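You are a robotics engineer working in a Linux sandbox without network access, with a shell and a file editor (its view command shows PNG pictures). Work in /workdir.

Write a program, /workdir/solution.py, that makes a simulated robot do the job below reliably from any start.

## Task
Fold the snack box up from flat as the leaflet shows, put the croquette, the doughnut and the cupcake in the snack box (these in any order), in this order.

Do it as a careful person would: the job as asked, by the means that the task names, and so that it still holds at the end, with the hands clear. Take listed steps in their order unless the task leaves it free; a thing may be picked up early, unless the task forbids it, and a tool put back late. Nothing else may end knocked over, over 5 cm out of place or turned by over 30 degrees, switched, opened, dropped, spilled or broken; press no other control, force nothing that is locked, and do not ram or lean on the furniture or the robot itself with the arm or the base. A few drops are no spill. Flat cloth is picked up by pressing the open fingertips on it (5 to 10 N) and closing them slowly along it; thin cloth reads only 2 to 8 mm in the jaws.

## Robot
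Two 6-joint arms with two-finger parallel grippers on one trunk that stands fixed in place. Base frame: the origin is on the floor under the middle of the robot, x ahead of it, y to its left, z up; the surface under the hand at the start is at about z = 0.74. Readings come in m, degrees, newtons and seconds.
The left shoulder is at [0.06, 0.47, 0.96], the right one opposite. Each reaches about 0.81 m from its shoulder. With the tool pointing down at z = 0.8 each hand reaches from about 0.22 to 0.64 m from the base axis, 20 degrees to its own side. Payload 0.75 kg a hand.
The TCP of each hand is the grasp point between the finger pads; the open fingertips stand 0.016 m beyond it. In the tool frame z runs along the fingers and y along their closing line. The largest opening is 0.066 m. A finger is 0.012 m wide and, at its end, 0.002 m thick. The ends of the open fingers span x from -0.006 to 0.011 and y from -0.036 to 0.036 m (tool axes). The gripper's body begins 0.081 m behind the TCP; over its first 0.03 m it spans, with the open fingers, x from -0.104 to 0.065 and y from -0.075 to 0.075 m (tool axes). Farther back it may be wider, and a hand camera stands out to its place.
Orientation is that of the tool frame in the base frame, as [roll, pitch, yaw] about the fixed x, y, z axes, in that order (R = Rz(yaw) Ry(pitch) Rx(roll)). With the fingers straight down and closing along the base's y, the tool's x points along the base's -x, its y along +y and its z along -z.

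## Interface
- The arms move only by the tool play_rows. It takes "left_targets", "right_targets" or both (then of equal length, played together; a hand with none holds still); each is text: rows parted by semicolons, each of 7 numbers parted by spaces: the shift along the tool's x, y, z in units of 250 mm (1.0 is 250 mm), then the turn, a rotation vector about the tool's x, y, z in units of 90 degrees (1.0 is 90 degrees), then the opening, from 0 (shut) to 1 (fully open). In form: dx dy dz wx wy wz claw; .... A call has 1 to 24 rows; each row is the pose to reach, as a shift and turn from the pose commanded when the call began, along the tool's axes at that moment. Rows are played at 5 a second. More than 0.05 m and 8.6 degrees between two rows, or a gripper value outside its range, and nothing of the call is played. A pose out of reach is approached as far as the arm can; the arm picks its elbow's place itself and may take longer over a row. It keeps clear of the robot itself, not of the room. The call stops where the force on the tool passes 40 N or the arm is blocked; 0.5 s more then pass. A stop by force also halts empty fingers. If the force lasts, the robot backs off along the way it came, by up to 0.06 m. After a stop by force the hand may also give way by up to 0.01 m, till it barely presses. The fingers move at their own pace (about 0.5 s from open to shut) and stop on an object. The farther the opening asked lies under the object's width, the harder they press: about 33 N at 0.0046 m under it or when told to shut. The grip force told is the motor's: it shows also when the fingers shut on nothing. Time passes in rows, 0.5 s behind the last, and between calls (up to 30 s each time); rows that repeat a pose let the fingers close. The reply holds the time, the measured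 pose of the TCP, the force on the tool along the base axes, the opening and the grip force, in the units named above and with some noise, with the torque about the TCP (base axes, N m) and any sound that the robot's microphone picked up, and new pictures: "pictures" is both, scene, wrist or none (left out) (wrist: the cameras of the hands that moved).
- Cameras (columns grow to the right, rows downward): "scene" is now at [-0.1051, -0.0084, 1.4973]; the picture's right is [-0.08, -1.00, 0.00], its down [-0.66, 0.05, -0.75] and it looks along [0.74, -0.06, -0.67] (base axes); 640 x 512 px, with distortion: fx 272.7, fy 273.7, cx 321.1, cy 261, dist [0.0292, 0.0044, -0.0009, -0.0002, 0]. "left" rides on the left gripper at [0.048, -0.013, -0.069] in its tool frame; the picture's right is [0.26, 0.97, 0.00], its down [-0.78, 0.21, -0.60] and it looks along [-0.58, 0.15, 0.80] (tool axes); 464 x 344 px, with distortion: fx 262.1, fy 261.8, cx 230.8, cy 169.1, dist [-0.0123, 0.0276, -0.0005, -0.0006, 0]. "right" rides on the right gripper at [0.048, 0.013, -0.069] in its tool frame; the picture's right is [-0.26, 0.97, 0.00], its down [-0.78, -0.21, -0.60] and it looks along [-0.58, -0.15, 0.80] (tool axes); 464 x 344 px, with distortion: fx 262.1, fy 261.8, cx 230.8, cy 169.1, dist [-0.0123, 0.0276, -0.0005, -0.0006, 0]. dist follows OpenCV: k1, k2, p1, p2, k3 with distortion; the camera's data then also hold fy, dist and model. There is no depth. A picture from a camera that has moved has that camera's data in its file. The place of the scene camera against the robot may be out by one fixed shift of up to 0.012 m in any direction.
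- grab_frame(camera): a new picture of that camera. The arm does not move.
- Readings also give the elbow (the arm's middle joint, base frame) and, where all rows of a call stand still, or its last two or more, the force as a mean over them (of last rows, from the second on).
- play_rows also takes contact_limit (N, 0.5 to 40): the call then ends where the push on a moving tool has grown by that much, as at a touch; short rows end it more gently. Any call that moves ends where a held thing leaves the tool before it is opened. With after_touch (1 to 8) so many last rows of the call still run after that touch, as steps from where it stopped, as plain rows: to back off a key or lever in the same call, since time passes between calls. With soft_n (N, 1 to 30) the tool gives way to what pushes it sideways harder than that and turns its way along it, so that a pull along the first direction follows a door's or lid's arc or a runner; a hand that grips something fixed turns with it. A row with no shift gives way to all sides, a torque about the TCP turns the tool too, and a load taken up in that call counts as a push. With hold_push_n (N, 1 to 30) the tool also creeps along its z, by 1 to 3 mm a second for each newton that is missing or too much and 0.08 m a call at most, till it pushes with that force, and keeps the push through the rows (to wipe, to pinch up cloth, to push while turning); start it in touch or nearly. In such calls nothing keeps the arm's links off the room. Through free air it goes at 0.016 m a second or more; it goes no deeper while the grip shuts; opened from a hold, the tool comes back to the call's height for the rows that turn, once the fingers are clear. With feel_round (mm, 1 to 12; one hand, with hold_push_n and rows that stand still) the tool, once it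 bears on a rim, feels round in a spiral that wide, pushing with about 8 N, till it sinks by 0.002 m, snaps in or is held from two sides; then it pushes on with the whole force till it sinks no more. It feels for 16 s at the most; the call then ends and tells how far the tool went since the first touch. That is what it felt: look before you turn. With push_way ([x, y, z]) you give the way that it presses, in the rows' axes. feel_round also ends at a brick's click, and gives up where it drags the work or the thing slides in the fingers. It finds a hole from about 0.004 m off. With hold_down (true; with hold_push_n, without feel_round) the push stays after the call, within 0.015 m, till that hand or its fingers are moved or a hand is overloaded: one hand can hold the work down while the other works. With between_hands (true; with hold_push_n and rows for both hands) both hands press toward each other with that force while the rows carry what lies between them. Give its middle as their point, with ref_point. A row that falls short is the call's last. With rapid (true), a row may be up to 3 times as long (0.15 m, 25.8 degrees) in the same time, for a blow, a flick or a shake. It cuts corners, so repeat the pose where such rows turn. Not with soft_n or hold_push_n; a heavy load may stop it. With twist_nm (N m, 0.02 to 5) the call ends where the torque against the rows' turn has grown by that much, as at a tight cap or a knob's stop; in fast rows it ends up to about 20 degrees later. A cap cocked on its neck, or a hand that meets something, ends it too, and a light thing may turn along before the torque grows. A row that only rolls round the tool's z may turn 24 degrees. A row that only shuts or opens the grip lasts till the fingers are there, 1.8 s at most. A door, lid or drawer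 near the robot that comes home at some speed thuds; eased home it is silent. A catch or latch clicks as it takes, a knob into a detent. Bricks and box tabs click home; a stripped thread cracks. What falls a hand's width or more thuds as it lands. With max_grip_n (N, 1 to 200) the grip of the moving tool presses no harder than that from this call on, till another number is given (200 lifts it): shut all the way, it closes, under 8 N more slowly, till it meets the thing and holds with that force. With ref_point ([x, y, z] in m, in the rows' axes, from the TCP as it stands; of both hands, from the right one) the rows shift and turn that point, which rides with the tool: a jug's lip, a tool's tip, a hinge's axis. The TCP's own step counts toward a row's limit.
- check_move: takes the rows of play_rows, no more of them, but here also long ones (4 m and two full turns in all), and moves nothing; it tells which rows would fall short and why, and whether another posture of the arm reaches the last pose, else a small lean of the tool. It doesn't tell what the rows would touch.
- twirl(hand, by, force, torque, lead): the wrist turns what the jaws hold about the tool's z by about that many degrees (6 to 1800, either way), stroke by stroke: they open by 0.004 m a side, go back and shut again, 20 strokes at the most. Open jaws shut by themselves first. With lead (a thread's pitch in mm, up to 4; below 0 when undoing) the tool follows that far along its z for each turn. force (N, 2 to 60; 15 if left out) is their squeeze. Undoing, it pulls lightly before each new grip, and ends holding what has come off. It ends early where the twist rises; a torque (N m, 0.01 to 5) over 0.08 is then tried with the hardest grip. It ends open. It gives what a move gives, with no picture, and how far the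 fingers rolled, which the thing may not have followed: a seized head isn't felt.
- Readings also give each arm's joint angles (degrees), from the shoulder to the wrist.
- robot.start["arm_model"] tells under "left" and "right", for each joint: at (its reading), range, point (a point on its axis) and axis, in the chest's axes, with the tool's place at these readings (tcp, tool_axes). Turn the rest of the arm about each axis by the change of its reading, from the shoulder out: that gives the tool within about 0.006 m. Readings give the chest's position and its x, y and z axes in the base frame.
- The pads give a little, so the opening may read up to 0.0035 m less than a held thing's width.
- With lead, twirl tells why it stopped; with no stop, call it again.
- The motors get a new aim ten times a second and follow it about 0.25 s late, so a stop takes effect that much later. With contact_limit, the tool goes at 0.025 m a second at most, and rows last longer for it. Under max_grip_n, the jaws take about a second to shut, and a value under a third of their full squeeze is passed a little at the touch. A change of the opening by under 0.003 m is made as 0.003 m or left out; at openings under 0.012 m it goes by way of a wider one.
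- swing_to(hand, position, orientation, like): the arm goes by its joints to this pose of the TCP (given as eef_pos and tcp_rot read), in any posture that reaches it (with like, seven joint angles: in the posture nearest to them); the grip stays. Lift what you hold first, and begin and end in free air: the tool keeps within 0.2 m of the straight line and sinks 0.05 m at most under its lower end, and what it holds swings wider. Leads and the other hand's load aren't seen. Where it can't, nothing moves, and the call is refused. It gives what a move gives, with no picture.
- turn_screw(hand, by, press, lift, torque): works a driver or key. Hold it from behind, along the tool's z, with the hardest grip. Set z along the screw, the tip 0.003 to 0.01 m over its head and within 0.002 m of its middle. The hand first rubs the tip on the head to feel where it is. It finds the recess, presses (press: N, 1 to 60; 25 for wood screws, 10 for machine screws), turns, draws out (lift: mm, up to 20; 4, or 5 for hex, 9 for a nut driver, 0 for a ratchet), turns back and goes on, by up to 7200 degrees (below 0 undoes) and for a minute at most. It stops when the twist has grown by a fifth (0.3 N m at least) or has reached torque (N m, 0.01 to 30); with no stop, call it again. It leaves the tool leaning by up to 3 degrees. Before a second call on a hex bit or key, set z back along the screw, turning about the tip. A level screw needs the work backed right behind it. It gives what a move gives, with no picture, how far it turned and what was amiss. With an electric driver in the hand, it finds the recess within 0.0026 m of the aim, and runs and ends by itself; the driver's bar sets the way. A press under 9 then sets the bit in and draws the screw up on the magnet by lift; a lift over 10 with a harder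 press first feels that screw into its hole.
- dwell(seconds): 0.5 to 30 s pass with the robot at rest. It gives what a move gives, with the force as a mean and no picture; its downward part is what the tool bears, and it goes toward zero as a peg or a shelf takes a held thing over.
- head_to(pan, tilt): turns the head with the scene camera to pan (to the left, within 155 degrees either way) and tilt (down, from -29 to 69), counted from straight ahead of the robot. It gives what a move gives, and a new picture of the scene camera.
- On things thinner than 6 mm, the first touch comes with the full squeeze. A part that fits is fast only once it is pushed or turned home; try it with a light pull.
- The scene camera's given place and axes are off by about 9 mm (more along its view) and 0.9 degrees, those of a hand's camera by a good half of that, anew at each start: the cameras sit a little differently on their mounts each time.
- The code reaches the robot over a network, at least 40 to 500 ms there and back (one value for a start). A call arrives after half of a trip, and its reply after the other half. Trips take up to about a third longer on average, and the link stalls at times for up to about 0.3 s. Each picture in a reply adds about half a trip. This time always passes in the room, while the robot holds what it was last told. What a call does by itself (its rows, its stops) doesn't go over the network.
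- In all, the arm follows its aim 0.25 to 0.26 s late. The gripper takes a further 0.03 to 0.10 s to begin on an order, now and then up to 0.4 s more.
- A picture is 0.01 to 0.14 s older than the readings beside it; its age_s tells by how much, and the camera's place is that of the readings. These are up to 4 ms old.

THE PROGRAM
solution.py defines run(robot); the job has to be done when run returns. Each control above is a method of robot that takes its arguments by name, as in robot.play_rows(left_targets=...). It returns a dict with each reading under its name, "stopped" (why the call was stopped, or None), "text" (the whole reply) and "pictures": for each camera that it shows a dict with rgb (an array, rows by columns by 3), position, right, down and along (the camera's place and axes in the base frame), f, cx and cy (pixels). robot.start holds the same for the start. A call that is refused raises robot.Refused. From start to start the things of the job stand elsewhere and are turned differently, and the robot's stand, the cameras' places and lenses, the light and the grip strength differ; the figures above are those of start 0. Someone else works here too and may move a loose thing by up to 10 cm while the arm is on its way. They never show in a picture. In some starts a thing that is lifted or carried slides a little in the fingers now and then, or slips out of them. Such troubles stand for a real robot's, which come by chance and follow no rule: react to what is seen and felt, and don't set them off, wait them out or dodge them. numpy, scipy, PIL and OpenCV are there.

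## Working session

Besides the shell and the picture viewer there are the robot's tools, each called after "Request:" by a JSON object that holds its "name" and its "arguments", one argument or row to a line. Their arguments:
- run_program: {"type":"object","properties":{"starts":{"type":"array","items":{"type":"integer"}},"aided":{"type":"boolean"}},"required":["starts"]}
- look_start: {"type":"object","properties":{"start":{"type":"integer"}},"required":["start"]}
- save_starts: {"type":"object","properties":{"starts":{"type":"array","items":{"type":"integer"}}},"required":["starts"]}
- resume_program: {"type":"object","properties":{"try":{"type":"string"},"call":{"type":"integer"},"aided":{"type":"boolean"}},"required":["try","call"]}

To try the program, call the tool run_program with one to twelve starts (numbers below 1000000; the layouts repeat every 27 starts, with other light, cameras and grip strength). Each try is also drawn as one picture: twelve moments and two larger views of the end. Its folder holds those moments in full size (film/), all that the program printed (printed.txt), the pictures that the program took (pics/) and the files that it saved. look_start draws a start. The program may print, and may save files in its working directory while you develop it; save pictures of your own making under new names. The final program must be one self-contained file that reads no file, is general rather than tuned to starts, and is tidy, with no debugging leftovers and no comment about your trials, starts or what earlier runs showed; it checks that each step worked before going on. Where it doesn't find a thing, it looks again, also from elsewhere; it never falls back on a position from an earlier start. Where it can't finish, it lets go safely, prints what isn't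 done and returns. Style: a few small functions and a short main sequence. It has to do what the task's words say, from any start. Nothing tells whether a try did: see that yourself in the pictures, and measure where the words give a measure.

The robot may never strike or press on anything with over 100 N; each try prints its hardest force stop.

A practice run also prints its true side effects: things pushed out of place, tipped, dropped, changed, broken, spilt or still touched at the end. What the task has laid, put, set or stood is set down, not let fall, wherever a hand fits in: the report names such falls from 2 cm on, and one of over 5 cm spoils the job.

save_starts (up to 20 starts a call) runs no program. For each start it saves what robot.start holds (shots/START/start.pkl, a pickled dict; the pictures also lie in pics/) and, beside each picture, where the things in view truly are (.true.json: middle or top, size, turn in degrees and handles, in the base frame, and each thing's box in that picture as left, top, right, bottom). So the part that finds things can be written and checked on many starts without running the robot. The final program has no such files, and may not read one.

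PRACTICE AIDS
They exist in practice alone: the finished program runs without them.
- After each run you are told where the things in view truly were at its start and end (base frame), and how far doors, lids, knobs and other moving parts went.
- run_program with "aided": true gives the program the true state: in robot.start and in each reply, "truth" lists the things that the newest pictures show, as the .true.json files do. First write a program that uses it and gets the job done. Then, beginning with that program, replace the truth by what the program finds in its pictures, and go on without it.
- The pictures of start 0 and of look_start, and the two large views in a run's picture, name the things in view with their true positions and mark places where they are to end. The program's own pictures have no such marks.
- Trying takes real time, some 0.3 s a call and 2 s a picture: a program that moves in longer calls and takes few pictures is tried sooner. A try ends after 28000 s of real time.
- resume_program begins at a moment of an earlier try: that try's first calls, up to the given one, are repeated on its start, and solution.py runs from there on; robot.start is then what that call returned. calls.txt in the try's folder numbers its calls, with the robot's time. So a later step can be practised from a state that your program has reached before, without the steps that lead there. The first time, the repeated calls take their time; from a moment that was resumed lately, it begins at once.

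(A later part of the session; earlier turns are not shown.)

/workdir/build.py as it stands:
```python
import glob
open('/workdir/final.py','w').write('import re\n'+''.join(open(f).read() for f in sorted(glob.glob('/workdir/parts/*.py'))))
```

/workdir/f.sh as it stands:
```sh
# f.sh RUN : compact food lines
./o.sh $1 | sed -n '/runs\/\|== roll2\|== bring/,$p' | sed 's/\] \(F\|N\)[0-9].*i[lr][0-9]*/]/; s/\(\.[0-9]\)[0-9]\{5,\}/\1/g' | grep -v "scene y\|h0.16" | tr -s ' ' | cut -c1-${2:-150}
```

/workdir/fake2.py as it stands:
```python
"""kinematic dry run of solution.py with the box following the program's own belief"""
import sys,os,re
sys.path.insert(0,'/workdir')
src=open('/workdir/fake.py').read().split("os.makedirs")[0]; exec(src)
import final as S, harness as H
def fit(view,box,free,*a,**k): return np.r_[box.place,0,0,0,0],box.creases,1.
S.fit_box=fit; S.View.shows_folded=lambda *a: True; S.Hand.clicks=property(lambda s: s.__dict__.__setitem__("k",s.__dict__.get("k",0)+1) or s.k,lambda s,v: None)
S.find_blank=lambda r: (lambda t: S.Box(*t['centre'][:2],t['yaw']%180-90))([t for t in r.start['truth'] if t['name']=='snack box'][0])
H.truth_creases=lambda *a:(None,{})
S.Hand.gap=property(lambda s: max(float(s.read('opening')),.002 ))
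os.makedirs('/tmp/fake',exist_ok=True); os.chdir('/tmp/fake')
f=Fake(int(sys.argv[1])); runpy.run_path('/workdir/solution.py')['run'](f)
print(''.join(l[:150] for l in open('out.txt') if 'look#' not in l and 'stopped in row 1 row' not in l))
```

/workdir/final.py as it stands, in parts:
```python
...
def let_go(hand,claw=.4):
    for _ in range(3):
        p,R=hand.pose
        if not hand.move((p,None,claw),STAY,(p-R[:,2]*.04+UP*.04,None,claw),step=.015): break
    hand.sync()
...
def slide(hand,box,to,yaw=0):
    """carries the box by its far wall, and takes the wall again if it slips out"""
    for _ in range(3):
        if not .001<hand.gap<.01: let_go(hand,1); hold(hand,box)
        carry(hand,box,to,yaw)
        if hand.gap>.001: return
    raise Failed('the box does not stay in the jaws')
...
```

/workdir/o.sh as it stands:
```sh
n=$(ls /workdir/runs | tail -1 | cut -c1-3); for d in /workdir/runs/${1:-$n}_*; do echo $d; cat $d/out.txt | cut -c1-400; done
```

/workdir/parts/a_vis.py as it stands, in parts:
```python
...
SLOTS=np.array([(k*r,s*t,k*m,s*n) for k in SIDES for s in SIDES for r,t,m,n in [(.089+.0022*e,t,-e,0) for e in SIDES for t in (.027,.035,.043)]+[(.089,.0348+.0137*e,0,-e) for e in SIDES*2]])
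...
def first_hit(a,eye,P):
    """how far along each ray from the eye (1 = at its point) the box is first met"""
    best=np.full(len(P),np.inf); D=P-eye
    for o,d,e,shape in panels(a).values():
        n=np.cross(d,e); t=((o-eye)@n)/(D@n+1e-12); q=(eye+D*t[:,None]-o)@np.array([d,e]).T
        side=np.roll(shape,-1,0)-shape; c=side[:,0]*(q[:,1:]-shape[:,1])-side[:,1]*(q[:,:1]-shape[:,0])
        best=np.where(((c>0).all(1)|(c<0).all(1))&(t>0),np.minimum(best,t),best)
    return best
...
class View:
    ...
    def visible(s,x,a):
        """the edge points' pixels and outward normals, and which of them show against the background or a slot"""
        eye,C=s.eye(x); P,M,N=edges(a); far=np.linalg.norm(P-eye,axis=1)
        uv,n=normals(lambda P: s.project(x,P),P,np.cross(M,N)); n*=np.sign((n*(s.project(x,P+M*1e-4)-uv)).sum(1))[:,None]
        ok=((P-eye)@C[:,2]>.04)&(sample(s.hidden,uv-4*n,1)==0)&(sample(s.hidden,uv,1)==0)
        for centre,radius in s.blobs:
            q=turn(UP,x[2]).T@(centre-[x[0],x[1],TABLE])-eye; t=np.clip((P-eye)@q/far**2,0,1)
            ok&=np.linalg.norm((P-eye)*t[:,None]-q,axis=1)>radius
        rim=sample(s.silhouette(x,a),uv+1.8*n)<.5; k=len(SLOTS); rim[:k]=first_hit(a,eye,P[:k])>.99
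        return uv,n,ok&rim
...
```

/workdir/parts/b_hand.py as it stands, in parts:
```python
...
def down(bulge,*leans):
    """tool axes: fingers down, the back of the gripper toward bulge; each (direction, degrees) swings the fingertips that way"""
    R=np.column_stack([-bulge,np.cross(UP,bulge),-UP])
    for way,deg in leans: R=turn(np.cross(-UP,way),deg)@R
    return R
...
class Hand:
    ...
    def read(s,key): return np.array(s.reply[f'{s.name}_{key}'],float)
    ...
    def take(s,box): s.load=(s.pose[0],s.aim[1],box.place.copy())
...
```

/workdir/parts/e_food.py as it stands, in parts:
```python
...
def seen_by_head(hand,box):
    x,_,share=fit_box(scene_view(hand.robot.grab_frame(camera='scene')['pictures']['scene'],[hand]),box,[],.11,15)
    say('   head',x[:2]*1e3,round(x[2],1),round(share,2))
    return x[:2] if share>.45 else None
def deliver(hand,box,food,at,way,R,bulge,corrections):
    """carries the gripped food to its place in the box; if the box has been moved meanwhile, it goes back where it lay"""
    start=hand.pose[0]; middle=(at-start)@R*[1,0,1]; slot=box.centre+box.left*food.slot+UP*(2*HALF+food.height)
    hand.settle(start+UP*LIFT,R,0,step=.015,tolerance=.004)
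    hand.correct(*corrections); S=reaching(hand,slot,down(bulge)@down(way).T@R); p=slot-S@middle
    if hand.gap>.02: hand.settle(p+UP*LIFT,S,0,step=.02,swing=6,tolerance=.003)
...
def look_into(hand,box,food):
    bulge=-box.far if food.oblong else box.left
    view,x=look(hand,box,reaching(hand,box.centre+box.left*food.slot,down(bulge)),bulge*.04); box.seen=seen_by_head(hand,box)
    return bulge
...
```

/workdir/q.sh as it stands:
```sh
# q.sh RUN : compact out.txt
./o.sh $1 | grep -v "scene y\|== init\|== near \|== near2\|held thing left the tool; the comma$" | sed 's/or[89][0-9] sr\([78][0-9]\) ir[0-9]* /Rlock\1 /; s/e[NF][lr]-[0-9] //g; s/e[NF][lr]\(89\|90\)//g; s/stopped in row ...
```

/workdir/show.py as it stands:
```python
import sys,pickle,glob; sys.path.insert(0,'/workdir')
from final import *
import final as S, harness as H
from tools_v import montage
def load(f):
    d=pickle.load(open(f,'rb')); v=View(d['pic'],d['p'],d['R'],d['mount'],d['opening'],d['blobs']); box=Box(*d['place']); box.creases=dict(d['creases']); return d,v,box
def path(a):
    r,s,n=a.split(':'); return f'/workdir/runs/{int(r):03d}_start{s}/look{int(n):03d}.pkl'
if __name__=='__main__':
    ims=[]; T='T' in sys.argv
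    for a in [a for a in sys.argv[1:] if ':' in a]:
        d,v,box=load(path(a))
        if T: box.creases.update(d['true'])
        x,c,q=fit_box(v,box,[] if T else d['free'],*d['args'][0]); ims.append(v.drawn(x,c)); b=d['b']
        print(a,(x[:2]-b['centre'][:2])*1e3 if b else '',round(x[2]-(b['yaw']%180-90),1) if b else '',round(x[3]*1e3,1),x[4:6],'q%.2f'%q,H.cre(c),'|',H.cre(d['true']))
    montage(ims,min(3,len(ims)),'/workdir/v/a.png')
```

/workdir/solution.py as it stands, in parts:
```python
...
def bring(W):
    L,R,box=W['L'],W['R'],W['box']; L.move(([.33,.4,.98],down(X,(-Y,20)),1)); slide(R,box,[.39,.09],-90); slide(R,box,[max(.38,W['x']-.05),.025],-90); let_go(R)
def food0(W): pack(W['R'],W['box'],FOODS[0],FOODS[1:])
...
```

View /workdir/runs/071_start21/film.png

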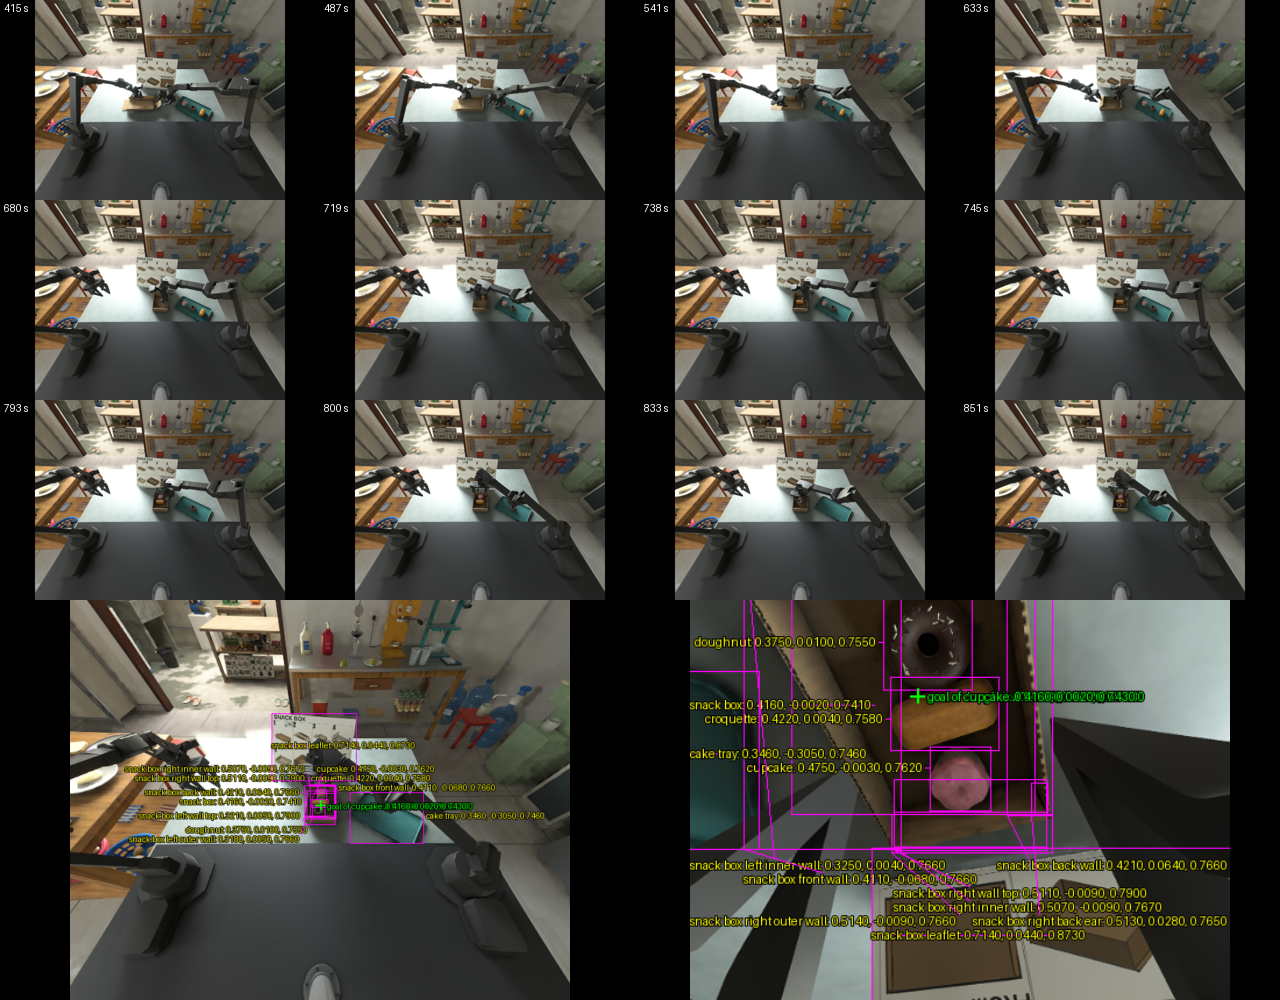

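```bash
cd /workdir; ls runs/071_start21/look*; grep "look#" runs/071_start21/log.txt; python3 show.py $(ls runs/071_start21/look* | sed 's/.*look\([0-9]*\).pkl/71:21:\1/') | cut -c1-60
```

```text
runs/071_start21/look431.pkl
runs/071_start21/look471.pkl
runs/071_start21/look475.pkl
runs/071_start21/look513.pkl
runs/071_start21/look517.pkl
runs/071_start21/look555.pkl
>>  look#431 d[-10 27] y-179 dz1 w[3.4 6.2] q0.73 
>>  look#471 d[-5 15] y-180 dz-5 w[1.2 3.6] q0.82 
>>  look#475 d[-1 11] y-181 dz-4 w[-1.5 2.8] q0.90 
>>  look#513 d[15 10] y-181 dz-4 w[-1.2 -0. ] q0.77 
>>  look#517 d[ 5 16] y-182 dz-1 w[-0.5 2.4] q0.90 
>>  look#555 d[ 4 16] y-179 dz-1 w[-0.8 2.4] q0.92 
71:21:431 [-9.5 26.9] -179.3 0.6 [3.4 6.2] q0.73 F90 N88 ol9
71:21:471 [-4.8 14.7] -179.5 -4.8 [1.2 3.6] q0.82 F90 N88 ol
71:21:475 [-0.7 10.6] -181.0 -3.5 [-1.5  2.8] q0.90 F90 N88 
71:21:513 [14.7  9.6] -181.2 -4.4 [-1.2 -0. ] q0.77 F90 N88 
71:21:517 [ 4.8 15.6] -182.4 -0.8 [-0.5  2.4] q0.90 F90 N88 
71:21:555 [ 4.4 15.8] -178.8 -1.1 [-0.8  2.4] q0.92 F90 N88 
```

View /workdir/v/a.png

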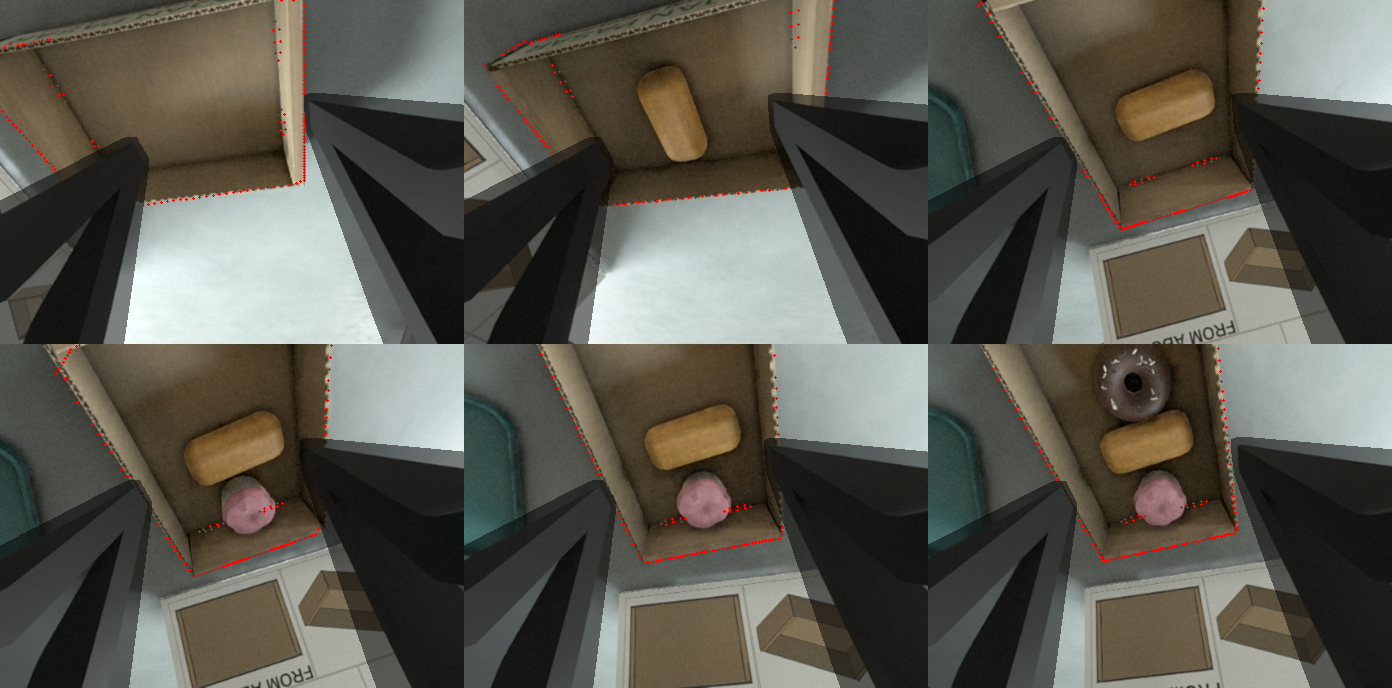

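```bash
cd /workdir && python3 - <<'E'
p='/workdir/parts/a_vis.py'; s=open(p).read()
s=s.replace("rim[:k]=first_hit(a,eye,P[:k])>.99","rim[:k]=(first_hit(a,eye,P[:k])>.99)&[a['inner',np.sign(y)]<90 for y in SLOTS[:,0]]")
open(p,'w').write(s)
p='/workdir/parts/e_food.py'; s=open(p).read()
s=s.replace("down(bulge)),bulge*.04);","down(bulge)),bulge*.015,distance=.29);").replace(",.056)",",.054)").replace(",-.051)",",-.049)")
s=s.replace("""    return x[:2] if share>.45 else None""","""    return x[:2] if share>.45 else None
def bring_box(hand,box,spot):
    \"\"\"turns the box lengthwise and slides it to where the hand reaches all of its floor\"\"\"
    slide(hand,box,[.39,.09],-90); seen=seen_by_head(hand,box)
    if seen is not None: box.place[:2]=seen; hand.take(box)
    slide(hand,box,spot,-90); let_go(hand)""")
open(p,'w').write(s)
p='/workdir/solution.py'; s=open(p).read()
s=s.replace("slide(R,box,[.39,.09],-90); slide(R,box,[max(.38,W['x']-.05),.025],-90); let_go(R)","bring_box(R,box,[max(.38,W['x']-.05),.025])")
open(p,'w').write(s)
E
python3 build.py; python3 fake2.py 7 | grep -i "crash\|==" | tail -3 | cut -c1-170
```

```text
== slide2 #365 0s 
== roll2 #390 0s 
== bring #400 0s 
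```

Request:
{"name": "run_program", "arguments": {
  "starts": [0,1,3,5,9,23],
  "aided": true
}}

```text
start 0: the program ran to its end; ended at 970 s after 494 calls; force stops 0; side effects: snack box back is still touched; picture: runs/072_start0/film.png
truly, at the start (base frame, m): snack box middle [0.482, 0.097, 0.741], turned -136.0 degrees; croquette middle [0.579, -0.261, 0.759], turned -73.0 degrees; snack box inside top [0.485, 0.094, 0.743], turned -136.0 degrees; doughnut middle [0.498, -0.286, 0.756], turned -73.0 degrees; cupcake middle [0.413, -0.312, 0.763], turned -73.0 degrees; snack box right front ear middle [0.33, 0.075, 0.741], turned to 0.0 degrees (shut 90.0, open 0.0); snack box right wall top middle [0.374, -0.007, 0.741], turned to 0.0 degrees (shut 90.0, open 0.0); snack box right inner wall middle [0.355, -0.026, 0.741], turned to 0.0 degrees (shut 90.0, open 0.0); cake tray middle [0.498, -0.286, 0.746], turned -73.0 degrees; snack box right outer wall middle [0.394, 0.012, 0.741], turned to 0.0 degrees (shut 90.0, open 0.0); snack box front wall middle [0.419, 0.162, 0.741], turned to 0.0 degrees (shut 90.0, open 0.0); snack box right back ear middle [0.455, -0.054, 0.741], turned to 0.0 degrees (shut 90.0, open 0.0); snack box back wall middle [0.545, 0.032, 0.741], turned to 0.0 degrees (shut 90.0, open 0.0); snack box left front ear middle [0.509, 0.248, 0.741], turned to 0.0 degrees (shut 90.0, open 0.0); snack box left outer wall middle [0.57, 0.182, 0.741], turned to 0.0 degrees (shut 90.0, open 0.0)
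truly, at the end (base frame, m): snack box middle [0.372, 0.057, 0.742], turned -91.0 degrees; croquette middle [0.579, -0.261, 0.759], turned -73.0 degrees; snack box inside top [0.376, 0.057, 0.743], turned -91.0 degrees; doughnut middle [0.498, -0.286, 0.756], turned -73.0 degrees; cupcake middle [0.413, -0.312, 0.763], turned -73.0 degrees; snack box back wall middle [0.438, 0.056, 0.766], turned to 90.9 degrees (shut 90.0, open 0.0); snack box left back ear middle [0.44, 0.18, 0.764], turned to 0.1 degrees (shut 90.0, open 0.0); snack box right wall top middle [0.369, -0.071, 0.782], turned to 40.1 degrees (shut 90.0, open 0.0); snack box right inner wall middle [0.37, -0.049, 0.794], turned to 68.0 degrees (shut 90.0, open 0.0); snack box right front ear middle [0.33, -0.04, 0.767], turned to 82.8 degrees (shut 90.0, open 0.0); snack box left outer wall middle [0.374, 0.18, 0.742], turned to 0.5 degrees (shut 90.0, open 0.0); snack box right outer wall middle [0.369, -0.056, 0.76], turned to 50.9 degrees (shut 90.0, open 0.0); snack box right back ear middle [0.407, -0.038, 0.764], turned to 91.1 degrees (shut 90.0, open 0.0); snack box front wall middle [0.303, 0.059, 0.766], turned to 84.5 degrees (shut 90.0, open 0.0); snack box left wall top middle [0.375, 0.207, 0.742], turned to 0.8 degrees (shut 90.0, open 0.0); snack box left inner wall middle [0.375, 0.234, 0.743], turned to 0.8 degrees (shut 90.0, open 0.0)
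truly, parts that move: snack box right front ear turns from 90 (shut) to 0 (open) degrees: 0 at the start, -15.9 to 136.8 on the way, 82.8 at the end; snack box right wall top turns from 90 (shut) to 0 (open) degrees: 0 at the start, -0.1 to 78.8 on the way, 40.1 at the end; snack box right inner wall turns from 90 (shut) to 0 (open) degrees: 0 at the start, 0 to 113.9 on the way, 68 at the end; snack box right outer wall turns from 90 (shut) to 0 (open) degrees: 0 at the start, 0 to 91.3 on the way, 50.9 at the end; snack box front wall turns from 90 (shut) to 0 (open) degrees: 0 at the start, 0 to 143.7 on the way, 84.5 at the end; snack box right back ear turns from 90 (shut) to 0 (open) degrees: 0 at the start, 0 to 156.9 on the way, 91.1 at the end; snack box back wall turns from 90 (shut) to 0 (open) degrees: 0 at the start, 0 to 127.5 on the way, 90.9 at the end; snack box left front ear turns from 90 (shut) to 0 (open) degrees: 0 at the start, -15.9 to 0.1 on the way, -3.1 at the end

start 1: the program ran to its end; ended at 783 s after 519 calls; force stops 1, the hardest at 40 N; side effects: snack box back is still touched; picture: runs/072_start1/film.png
truly, at the start (base frame, m): snack box middle [0.386, 0.157, 0.741], turned -69.0 degrees; croquette middle [0.473, -0.162, 0.759], turned -86.0 degrees; snack box inside top [0.39, 0.158, 0.743], turned -69.0 degrees; doughnut middle [0.388, -0.167, 0.756], turned -86.0 degrees; cupcake middle [0.3, -0.174, 0.763], turned -86.0 degrees; snack box front wall middle [0.302, 0.124, 0.741], turned to 0.0 degrees (shut 90.0, open 0.0); snack box right front ear middle [0.347, 0.009, 0.741], turned to 0.0 degrees (shut 90.0, open 0.0); snack box right outer wall middle [0.43, 0.043, 0.741], turned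 to 0.0 degrees (shut 90.0, open 0.0); snack box right wall top middle [0.44, 0.017, 0.741], turned to 0.0 degrees (shut 90.0, open 0.0); snack box left front ear middle [0.258, 0.241, 0.741], turned to 0.0 degrees (shut 90.0, open 0.0); snack box back wall middle [0.471, 0.189, 0.741], turned to 0.0 degrees (shut 90.0, open 0.0); snack box left outer wall middle [0.342, 0.271, 0.741], turned to 0.0 degrees (shut 90.0, open 0.0); snack box right inner wall middle [0.45, -0.008, 0.741], turned to 0.0 degrees (shut 90.0, open 0.0); snack box right back ear middle [0.514, 0.073, 0.741], turned to 0.0 degrees (shut 90.0, open 0.0); snack box left wall top middle [0.333, 0.297, 0.741], turned to 0.0 degrees (shut 90.0, open 0.0); cake tray middle [0.388, -0.167, 0.746], turned -86.0 degrees
truly, at the end (base frame, m): snack box middle [0.387, 0.066, 0.741], turned -89.0 degrees; croquette middle [0.473, -0.162, 0.759], turned -86.0 degrees; snack box inside top [0.391, 0.066, 0.743], turned -89.0 degrees; doughnut middle [0.388, -0.167, 0.756], turned -86.0 degrees; cupcake middle [0.3, -0.174, 0.763], turned -86.0 degrees; snack box back wall middle [0.452, 0.067, 0.766], turned to 92.0 degrees (shut 90.0, open 0.0); snack box right wall top middle [0.389, -0.064, 0.781], turned to 40.1 degrees (shut 90.0, open 0.0); snack box right front ear middle [0.348, -0.034, 0.767], turned to 81.8 degrees (shut 90.0, open 0.0); snack box right inner wall middle [0.389, -0.042, 0.793], turned to 70.9 degrees (shut 90.0, open 0.0); snack box left back ear middle [0.45, 0.191, 0.764], turned to 0.1 degrees (shut 90.0, open 0.0); snack box right outer wall middle [0.389, -0.048, 0.76], turned to 49.1 degrees (shut 90.0, open 0.0); snack box right back ear middle [0.425, -0.029, 0.763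], turned to 89.5 degrees (shut 90.0, open 0.0); snack box left outer wall middle [0.385, 0.188, 0.742], turned to 0.2 degrees (shut 90.0, open 0.0); snack box front wall middle [0.318, 0.065, 0.766], turned to 83.8 degrees (shut 90.0, open 0.0); cake tray middle [0.388, -0.167, 0.746], turned -86.0 degrees; snack box left wall top middle [0.384, 0.216, 0.742], turned to 0.9 degrees (shut 90.0, open 0.0)
truly, parts that move: snack box front wall turns from 90 (shut) to 0 (open) degrees: 0 at the start, 0 to 143.7 on the way, 83.8 at the end; snack box right front ear turns from 90 (shut) to 0 (open) degrees: 0 at the start, -15.3 to 133.1 on the way, 81.8 at the end; snack box right outer wall turns from 90 (shut) to 0 (open) degrees: 0 at the start, 0 to 90.7 on the way, 49.1 at the end; snack box right wall top turns from 90 (shut) to 0 (open) degrees: 0 at the start, -0.1 to 71.8 on the way, 40.1 at the end; snack box left front ear turns from 90 (shut) to 0 (open) degrees: 0 at the start, -15.3 to 0.2 on the way, -1.9 at the end; snack box back wall turns from 90 (shut) to 0 (open) degrees: 0 at the start, 0 to 129.9 on the way, 92 at the end; snack box left outer wall turns from 90 (shut) to 0 (open) degrees: 0 at the start, 0 to 2.3 on the way, 0.2 at the end; snack box right inner wall turns from 90 (shut) to 0 (open) degrees: 0 at the start, 0 to 118.6 on the way, 70.9 at the end

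start 3: the program ran to its end; ended at 498 s after 253 calls; force stops 1, the hardest at 40 N; side effects: snack box front is still touched; picture: runs/072_start3/film.png
truly, at the start (base frame, m): snack box middle [0.355, 0.102, 0.741], turned 69.0 degrees; croquette middle [0.459, -0.357, 0.759], turned -43.0 degrees; snack box inside top [0.351, 0.103, 0.743], turned 69.0 degrees; doughnut middle [0.4, -0.419, 0.756], turned -43.0 degrees; cupcake middle [0.34, -0.483, 0.763], turned -43.0 degrees; snack box left outer wall middle [0.311, -0.013, 0.741], turned to 0.0 degrees (shut 90.0, open 0.0); snack box left wall top middle [0.301, -0.038, 0.741], turned to 0.0 degrees (shut 90.0, open 0.0); snack box left back ear middle [0.227, 0.017, 0.741], turned to 0.0 degrees (shut 90.0, open 0.0); snack box left inner wall middle [0.292, -0.064, 0.741], turned to 0.0 degrees (shut 90.0, open 0.0); snack box left front ear middle [0.394, -0.046, 0.741], turned to 0.0 degrees (shut 90.0, open 0.0); snack box back wall middle [0.27, 0.134, 0.741], turned to 0.0 degrees (shut 90.0, open 0.0); snack box front wall middle [0.439, 0.069, 0.741], turned to 0.0 degrees (shut 90.0, open 0.0); cake tray middle [0.4, -0.419, 0.746], turned -43.0 degrees; snack box right outer wall middle [0.398, 0.216, 0.741], turned to 0.0 degrees (shut 90.0, open 0.0); snack box right back ear middle [0.316, 0.25, 0.741], turned to 0.0 degrees (shut 90.0, open 0.0); snack box right wall top middle [0.408, 0.242, 0.741], turned to 0.0 degrees (shut 90.0, open 0.0)
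truly, at the end (base frame, m): snack box middle [0.397, 0.162, 0.742], turned 86.0 degrees; croquette middle [0.459, -0.357, 0.759], turned -43.0 degrees; snack box inside top [0.393, 0.162, 0.743], turned 86.0 degrees; doughnut middle [0.4, -0.419, 0.756], turned -43.0 degrees; cupcake middle [0.34, -0.483, 0.763], turned -43.0 degrees; snack box front wall middle [0.465, 0.157, 0.766], turned to 86.1 degrees (shut 90.0, open 0.0); snack box right front ear middle [0.472, 0.281, 0.764], turned to 0.2 degrees (shut 90.0, open 0.0); snack box left back ear middle [0.348, 0.064, 0.769], turned to 78.1 degrees (shut 90.0, open 0.0); snack box right outer wall middle [0.404, 0.284, 0.742], turned to 0.3 degrees (shut 90.0, open 0.0); snack box back wall middle [0.326, 0.166, 0.765], turned to 80.7 degrees (shut 90.0, open 0.0); snack box left wall top middle [0.387, 0.012, 0.742], turned to 0.1 degrees (shut 90.0, open 0.0); snack box left front ear middle [0.456, 0.034, 0.764], turned to 0.7 degrees (shut 90.0, open 0.0); snack box left inner wall middle [0.385, -0.015, 0.742], turned to -0.0 degrees (shut 90.0, open 0.0); snack box right wall top middle [0.406, 0.311, 0.742], turned to -0.0 degrees (shut 90.0, open 0.0); snack box left outer wall middle [0.389, 0.04, 0.742], turned to 0.1 degrees (shut 90.0, open 0.0); snack box right inner wall middle [0.408, 0.338, 0.742], turned to -0.0 degrees (shut 90.0, open 0.0)
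truly, parts that move: snack box left outer wall turns from 90 (shut) to 0 (open) degrees: 0 at the start, 0 to 0.9 on the way, 0.1 at the end; snack box left wall top turns from 90 (shut) to 0 (open) degrees: 0 at the start, -0.1 to 0.1 on the way, 0.1 at the end; snack box left back ear turns from 90 (shut) to 0 (open) degrees: 0 at the start, -14.9 to 134.2 on the way, 78.1 at the end; snack box left inner wall turns from 90 (shut) to 0 (open) degrees: 0 at the start, 0 to 0 on the way, -0 at the end; snack box left front ear turns from 90 (shut) to 0 (open) degrees: 0 at the start, 0 to 12.7 on the way, 0.7 at the end; snack box back wall turns from 90 (shut) to 0 (open) degrees: 0 at the start, 0 to 143.5 on the way, 80.7 at the end; snack box front wall turns from 90 (shut) to 0 (open) degrees: 0 at the start, 0 to 128.1 on the way, 86.1 at the end; snack box right outer wall turns from 90 (shut) to 0 (open) degrees: 0 at the start, 0 to 0.5 on the way, 0.3 at the end

start 5: the program ran to its end; ended at 1068 s after 614 calls; force stops 0; side effects: none; picture: runs/072_start5/film.png
truly, at the start (base frame, m): snack box middle [0.481, 0.195, 0.741], turned -94.0 degrees; croquette middle [0.545, -0.131, 0.759], turned -33.0 degrees; snack box inside top [0.485, 0.195, 0.743], turned -94.0 degrees; doughnut middle [0.499, -0.202, 0.756], turned -33.0 degrees; cupcake middle [0.451, -0.276, 0.763], turned -33.0 degrees; cake tray middle [0.499, -0.202, 0.746], turned -33.0 degrees; snack box right inner wall middle [0.47, 0.018, 0.741], turned to 0.0 degrees (shut 90.0, open 0.0); snack box right wall top middle [0.471, 0.045, 0.741], turned to 0.0 degrees (shut 90.0, open 0.0); snack box right front ear middle [0.384, 0.076, 0.741],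 turned to 0.0 degrees (shut 90.0, open 0.0); snack box right outer wall middle [0.473, 0.073, 0.741], turned to 0.0 degrees (shut 90.0, open 0.0); snack box front wall middle [0.39, 0.2, 0.741], turned to 0.0 degrees (shut 90.0, open 0.0); snack box right back ear middle [0.562, 0.065, 0.741], turned to 0.0 degrees (shut 90.0, open 0.0); snack box left front ear middle [0.399, 0.324, 0.741], turned to 0.0 degrees (shut 90.0, open 0.0); snack box left outer wall middle [0.488, 0.317, 0.741], turned to 0.0 degrees (shut 90.0, open 0.0)
truly, at the end (base frame, m): snack box middle [0.385, 0.032, 0.741], turned -178.0 degrees; croquette middle [0.386, 0.039, 0.758], turned 90.0 degrees; snack box inside top [0.385, 0.028, 0.743], turned -178.0 degrees; doughnut middle [0.478, -0.264, 0.756], turned -38.0 degrees; cupcake middle [0.45, 0.04, 0.762], turned -57.0 degrees; snack box right wall top middle [0.29, 0.03, 0.789], turned to 93.6 degrees (shut 90.0, open 0.0); snack box right outer wall middle [0.287, 0.03, 0.766], turned to 89.4 degrees (shut 90.0, open 0.0); snack box right inner wall middle [0.294, 0.03, 0.765], turned to 85.6 degrees (shut 90.0, open 0.0); snack box front wall middle [0.384, 0.099, 0.766], turned to 89.4 degrees (shut 90.0, open 0.0); snack box back wall middle [0.387, -0.034, 0.766], turned to 90.4 degrees (shut 90.0, open 0.0); snack box left wall top middle [0.481, 0.035, 0.79], turned to 81.2 degrees (shut 90.0, open 0.0); snack box left inner wall middle [0.477, 0.035, 0.767], turned to 97.8 degrees (shut 90.0, open 0.0); snack box left front ear middle [0.479, 0.072, 0.765], turned to 89.6 degrees (shut 90.0, open 0.0); snack box left outer wall middle [0.484, 0.035, 0.766], turned to 89.5 degrees (shut 90.0, open 0.0); snack box left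 back ear middle [0.481, -0.002, 0.764], turned to 89.6 degrees (shut 90.0, open 0.0); cake tray middle [0.499, -0.202, 0.746], turned -33.0 degrees
truly, parts that move: snack box right inner wall turns from 90 (shut) to 0 (open) degrees: 0 at the start, 0 to 107.8 on the way, 85.6 at the end; snack box right wall top turns from 90 (shut) to 0 (open) degrees: 0 at the start, -0.1 to 98.9 on the way, 93.6 at the end; snack box right front ear turns from 90 (shut) to 0 (open) degrees: 0 at the start, -12.9 to 131.3 on the way, 89.5 at the end; snack box right outer wall turns from 90 (shut) to 0 (open) degrees: 0 at the start, 0 to 91.3 on the way, 89.4 at the end; snack box front wall turns from 90 (shut) to 0 (open) degrees: 0 at the start, 0 to 142.5 on the way, 89.4 at the end; snack box right back ear turns from 90 (shut) to 0 (open) degrees: 0 at the start, 0 to 158.2 on the way, 89.6 at the end; snack box left front ear turns from 90 (shut) to 0 (open) degrees: 0 at the start, -12.9 to 141.9 on the way, 89.6 at the end; snack box left outer wall turns from 90 (shut) to 0 (open) degrees: 0 at the start, 0 to 90.6 on the way, 89.5 at the end

start 9: the program ran to its end; ended at 882 s after 593 calls; force stops 0; side effects: none; picture: runs/072_start9/film.png
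truly, at the start (base frame, m): snack box middle [0.413, 0.252, 0.741], turned 72.0 degrees; croquette middle [0.596, -0.232, 0.759], turned -74.0 degrees; snack box inside top [0.409, 0.253, 0.743], turned 72.0 degrees; doughnut middle [0.514, -0.255, 0.756], turned -74.0 degrees; cupcake middle [0.429, -0.279, 0.763], turned -74.0 degrees; snack box left outer wall middle [0.375, 0.135, 0.741], turned to 0.0 degrees (shut 90.0, open 0.0); snack box left wall top middle [0.366, 0.109, 0.741], turned to 0.0 degrees (shut 90.0, open 0.0); snack box left back ear middle [0.289, 0.161, 0.741], turned to 0.0 degrees (shut 90.0, open 0.0); snack box back wall middle [0.326, 0.28, 0.741], turned to 0.0 degrees (shut 90.0, open 0.0); snack box left inner wall middle [0.358, 0.084, 0.741], turned to 0.0 degrees (shut 90.0, open 0.0); snack box left front ear middle [0.459, 0.106, 0.741], turned to 0.0 degrees (shut 90.0, open 0.0); snack box front wall middle [0.499, 0.224, 0.741], turned to 0.0 degrees (shut 90.0, open 0.0); snack box right outer wall middle [0.451, 0.368, 0.741], turned to 0.0 degrees (shut 90.0, open 0.0); snack box right back ear middle [0.366, 0.397, 0.741], turned to 0.0 degrees (shut 90.0, open 0.0); snack box right wall top middle [0.459, 0.394, 0.741], turned to 0.0 degrees (shut 90.0, open 0.0); snack box right front ear middle [0.536, 0.342, 0.741], turned to 0.0 degrees (shut 90.0, open 0.0)
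truly, at the end (base frame, m): snack box middle [0.391, 0.047, 0.741], turned 0.0 degrees; croquette middle [0.399, 0.048, 0.758], turned -92.0 degrees; snack box inside top [0.391, 0.051, 0.743], turned 0.0 degrees; doughnut middle [0.34, 0.043, 0.755], turned -99.0 degrees; cupcake middle [0.452, 0.056, 0.762], turned -95.0 degrees; snack box left wall top middle [0.296, 0.046, 0.79], turned to 83.3 degrees (shut 90.0, open 0.0); snack box left inner wall middle [0.299, 0.046, 0.767], turned to 95.8 degrees (shut 90.0, open 0.0); snack box left outer wall middle [0.292, 0.046, 0.766], turned to 89.4 degrees (shut 90.0, open 0.0); snack box back wall middle [0.39, 0.114, 0.766], turned to 89.5 degrees (shut 90.0, open 0.0); snack box front wall middle [0.391, -0.019, 0.766], turned to 90.6 degrees (shut 90.0, open 0.0); snack box right wall top middle [0.486, 0.047, 0.79], turned to 83.0 degrees (shut 90.0, open 0.0); snack box right inner wall middle [0.482, 0.047, 0.767], turned to 96.1 degrees (shut 90.0, open 0.0); snack box right back ear middle [0.486, 0.085, 0.765], turned to 89.6 degrees (shut 90.0, open 0.0); snack box right outer wall middle [0.489, 0.047, 0.766], turned to 89.4 degrees (shut 90.0, open 0.0); cake tray middle [0.514, -0.255, 0.746], turned -74.0 degrees
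truly, parts that move: snack box left outer wall turns from 90 (shut) to 0 (open) degrees: 0 at the start, 0 to 91.4 on the way, 89.4 at the end; snack box left wall top turns from 90 (shut) to 0 (open) degrees: 0 at the start, -0.1 to 98.5 on the way, 83.3 at the end; snack box left back ear turns from 90 (shut) to 0 (open) degrees: 0 at the start, -17.4 to 143.8 on the way, 89.6 at the end; snack box back wall turns from 90 (shut) to 0 (open) degrees: 0 at the start, 0 to 144.3 on the way, 89.5 at the end; snack box left inner wall turns from 90 (shut) to 0 (open) degrees: 0 at the start, 0 to 106 on the way, 95.8 at the end; snack box left front ear turns from 90 (shut) to 0 (open) degrees: 0 at the start, 0 to 159.7 on the way, 89.6 at the end; snack box front wall turns from 90 (shut) to 0 (open) degrees: 0 at the start, 0 to 126.9 on the way, 90.6 at the end; snack box right outer wall turns from 90 (shut) to 0 (open) degrees: 0 at the start, 0 to 90.6 on the way, 89.4 at the end

start 23: the program ran to its end; ended at 972 s after 575 calls; force stops 1, the hardest at 40 N; side effects: none; picture: runs/072_start23/film.png
truly, at the start (base frame, m): snack box middle [0.42, 0.091, 0.741], turned -50.0 degrees; croquette middle [0.521, -0.26, 0.759], turned 100.0 degrees; snack box inside top [0.423, 0.094, 0.743], turned -50.0 degrees; doughnut middle [0.605, -0.245, 0.756], turned 100.0 degrees; cupcake middle [0.691, -0.231, 0.763], turned 100.0 degrees; snack box front wall middle [0.35, 0.033, 0.741], turned to 0.0 degrees (shut 90.0, open 0.0); snack box left front ear middle [0.272, 0.13, 0.741], turned to 0.0 degrees (shut 90.0, open 0.0); snack box left outer wall middle [0.342, 0.186, 0.741], turned to 0.0 degrees (shut 90.0, open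 0.0); snack box left wall top middle [0.324, 0.207, 0.741], turned to 0.0 degrees (shut 90.0, open 0.0); snack box left inner wall middle [0.307, 0.227, 0.741], turned to 0.0 degrees (shut 90.0, open 0.0); snack box right front ear middle [0.431, -0.061, 0.741], turned to 0.0 degrees (shut 90.0, open 0.0); snack box back wall middle [0.49, 0.149, 0.741], turned to 0.0 degrees (shut 90.0, open 0.0); snack box right outer wall middle [0.498, -0.003, 0.741], turned to 0.0 degrees (shut 90.0, open 0.0); snack box left back ear middle [0.409, 0.244, 0.741], turned to 0.0 degrees (shut 90.0, open 0.0); snack box right wall top middle [0.516, -0.024, 0.741], turned to 0.0 degrees (shut 90.0, open 0.0); snack box right inner wall middle [0.533, -0.045, 0.741], turned to 0.0 degrees (shut 90.0, open 0.0)
truly, at the end (base frame, m): snack box middle [0.365, 0.029, 0.741], turned 179.0 degrees; croquette middle [0.369, 0.034, 0.758], turned 85.0 degrees; snack box inside top [0.365, 0.025, 0.743], turned 179.0 degrees; doughnut middle [0.318, 0.03, 0.755], turned 77.0 degrees; cupcake middle [0.411, 0.025, 0.762], turned 79.0 degrees; snack box right wall top middle [0.27, 0.032, 0.79], turned to 81.4 degrees (shut 90.0, open 0.0); snack box right inner wall middle [0.273, 0.031, 0.767], turned to 97.7 degrees (shut 90.0, open 0.0); snack box right outer wall middle [0.266, 0.032, 0.766], turned to 89.5 degrees (shut 90.0, open 0.0); snack box front wall middle [0.366, 0.096, 0.766], turned to 89.4 degrees (shut 90.0, open 0.0); snack box back wall middle [0.363, -0.037, 0.766], turned to 90.6 degrees (shut 90.0, open 0.0); snack box left wall top middle [0.46, 0.027, 0.79], turned to 82.9 degrees (shut 90.0, open 0.0); snack box left inner wall middle [0.456, 0.027, 0.767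], turned to 96.2 degrees (shut 90.0, open 0.0); snack box left front ear middle [0.461, 0.065, 0.765], turned to 89.6 degrees (shut 90.0, open 0.0); snack box left outer wall middle [0.463, 0.027, 0.766], turned to 89.4 degrees (shut 90.0, open 0.0)
truly, parts that move: snack box front wall turns from 90 (shut) to 0 (open) degrees: 0 at the start, 0 to 143 on the way, 89.4 at the end; snack box left front ear turns from 90 (shut) to 0 (open) degrees: 0 at the start, -13.8 to 132.8 on the way, 89.6 at the end; snack box left outer wall turns from 90 (shut) to 0 (open) degrees: 0 at the start, 0 to 90.6 on the way, 89.4 at the end; snack box left wall top turns from 90 (shut) to 0 (open) degrees: 0 at the start, -0.1 to 99.6 on the way, 82.9 at the end; snack box left inner wall turns from 90 (shut) to 0 (open) degrees: 0 at the start, 0 to 109.7 on the way, 96.2 at the end; snack box right front ear turns from 90 (shut) to 0 (open) degrees: 0 at the start, -13.8 to 134.3 on the way, 89.6 at the end; snack box back wall turns from 90 (shut) to 0 (open) degrees: 0 at the start, 0 to 129.6 on the way, 90.6 at the end; snack box right outer wall turns from 90 (shut) to 0 (open) degrees: 0 at the start, 0 to 91.1 on the way, 89.5 at the end
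```

```bash
cd /workdir; for s in 0 1 3; do echo "--$s"; cat runs/072_start$s/out.txt | grep -v "scene y\|== init\|== near \|== near2\|held thing left" | sed 's/e[NF][lr]-[0-9] //g; s/stopped in row [0-9]* (\(right\|left\) hand)//; s/, approached as far.*//' | tr -s ' ' | cut -c1-150; done; cat r.sh
```

```text
--0
 pinch_wall #83 1.0 o3 [490 202 y-41] N79
 pinch_wall #171 1.0 o2 [399 317 y-3] F87 N84 eNr-4
== far #176 361s [391 310 y-4] F75 N84 eNr-4
== hold1 #191 392s [387 149 y0] F90 N84 eNr-3
== ears1 #221 462s [387 148 y0] F90 N82 eFr92 eNr80
== raise1 #251 520s [392 147 y0] F91 N80 or50 eFr92 eNr80
== slide1 #261 544s [376 72 y-1] F92 N80 or50 eFr92 eNr80
 roll_flap #292 1.0 o9 [379 66 y0] F92 N84 or90 sr69 ir111 eFr90 eNr90
 seat_tabs #315 o5 [378 64 y0] F92 N86 or52 sr46 ir77 eFr90 eNr84
 roll_flap #349 1.0 o8 [375 58 y0] F91 N91 or90 sr68 ir112 eFr90 eNr90
 seat_tabs #373 o3 [374 58 y0] F91 N87 or49 sr42 ir81 eFr89 eNr84
 roll_flap #407 1.0 o8 [371 53 y1] F91 N91 or90 sr68 ir112 eFr90 eNr90
 seat_tabs #429 o4 [372 57 y0] F91 N86 or44 sr44 ir79 eFr92 eNr83
 roll_flap #467 1.0 o8 [366 47 y1] F91 N91 or90 sr68 ir112 eFr90 eNr90
 seat_tabs #490 o3 [371 56 y-1] F91 N85 or42 sr44 ir77 eFr91 eNr81
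FAILED roll1 an end wall does not lock [372 57 y-1] F91 N84 or51 sr40 ir68 eFr91 eNr83
--1
 pinch_wall #83 1.0 o3 [418 274 y19] N82
 ! #124 192s lever_wall:318<raise_wall l[462 298 26] F[-2 1 0] o62 g0 [382 295 y-2] F7 N84 : the force on the tool passed its limit a 
 pinch_wall #218 1.0 o3 [389 298 y-5] F83 N82 eNr-2
== far #223 349s [387 298 y-5] F76 N82 eNr-2
== hold1 #239 372s [395 161 y0] F87 N82 eNr-2
 look#269 d[ 1 -3] y0 dz-0 w[-0.4 1.7] q0.76 F88/88
== ears1 #269 428s [396 160 y0] F88 N82 eFr86 eNr77
== raise1 #294 468s [403 161 y1] F92 N79 or48 eFr90 eNr78
== slide1 #304 486s [389 81 y0] F92 N79 or48 eFr88 eNr77
 roll_flap #331 1.0 o8 [394 78 y1] F92 N84 or90 sr69 ir111 eFr90 eNr90
 seat_tabs #351 o4 [391 72 y2] F92 N87 or38 sr43 ir83 eFr90 eNr82
 roll_flap #379 1.0 o8 [388 67 y2] F92 N86 or90 sr62 ir118 eFr90 eNr90
 seat_tabs #403 o5 [389 69 y1] F92 N86 or48 sr43 ir80 eFr90 eNr84
 roll_flap #439 1.0 o8 [386 63 y2] F92 N90 or90 sr62 ir118 eFr90 eNr90
 seat_tabs #459 o4 [387 67 y1] F92 N86 or47 sr42 ir80 eFr90 eNr83
 roll_flap #494 1.0 o8 [383 61 y1] F92 N90 or90 sr62 ir117 eFr90 eNr90
 seat_tabs #515 o3 [386 65 y1] F92 N86 or44 sr43 ir80 eFr90 eNr82
FAILED roll1 an end wall does not lock [387 66 y1] F92 N84 or49 sr40 ir71 eFr90 eNr82
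--3
 pinch_wall #79 1.0 o2 [410 236 y-19] N87
 ! #120 229s lever_wall:320<raise_wall l[468 300 31] F[-1 0 1] o64 g0 [387 296 y2] F16 N84 : the force on the tool passed its limit a 
 pinch_wall #167 1.0 o2 [352 299 y3] F85 N84 eNr-2
== far #172 334s [354 304 y4] F75 N84 eNl-2
== hold1 #185 358s [397 161 y-1] F85 N83
 look#187 d[ 4 -11] y0 dz0 w[-0.5 -2.9] q0.79 F86/85
 look#227 d[ 3 -11] y-0 dz0 w[-0.7 -3. ] q0.80 F85/85
 look#239 d[ 4 -11] y0 dz0 w[-0.7 -2.8] q0.78 F87/86
 look#253 d[ 3 -11] y0 dz0 w[-0.7 -2.9] q0.80 F87/86
FAILED ears1 an ear does not stay folded in [397 162 y-4] F86 N81 eNr78
# r.sh RUN START : roll lines
grep "roll_flap\|seat_tabs" runs/$(printf %03d $1)_start$2/log.txt | grep -v "settle\|^>>" | sed 's/^#\([0-9]*\) [0-9]*s [a-z_]*:[0-9]*<*[a-z_]*/\1/; s/stopped.*heard/heard/; s/stopped.*//; s/e[NF][lr]-[0-9] //g; s/e[NF][lr]\(8[89]\|9[01]\)//g; s/ g[0-9]*//; s/ \[[0-9 ]*y[-0-9 t]*\]//; s/\([lr]\)\[[0-9]* /\1[/' | tr -s ' ' | sed -n "${3:-1},${4:-200}p"
```

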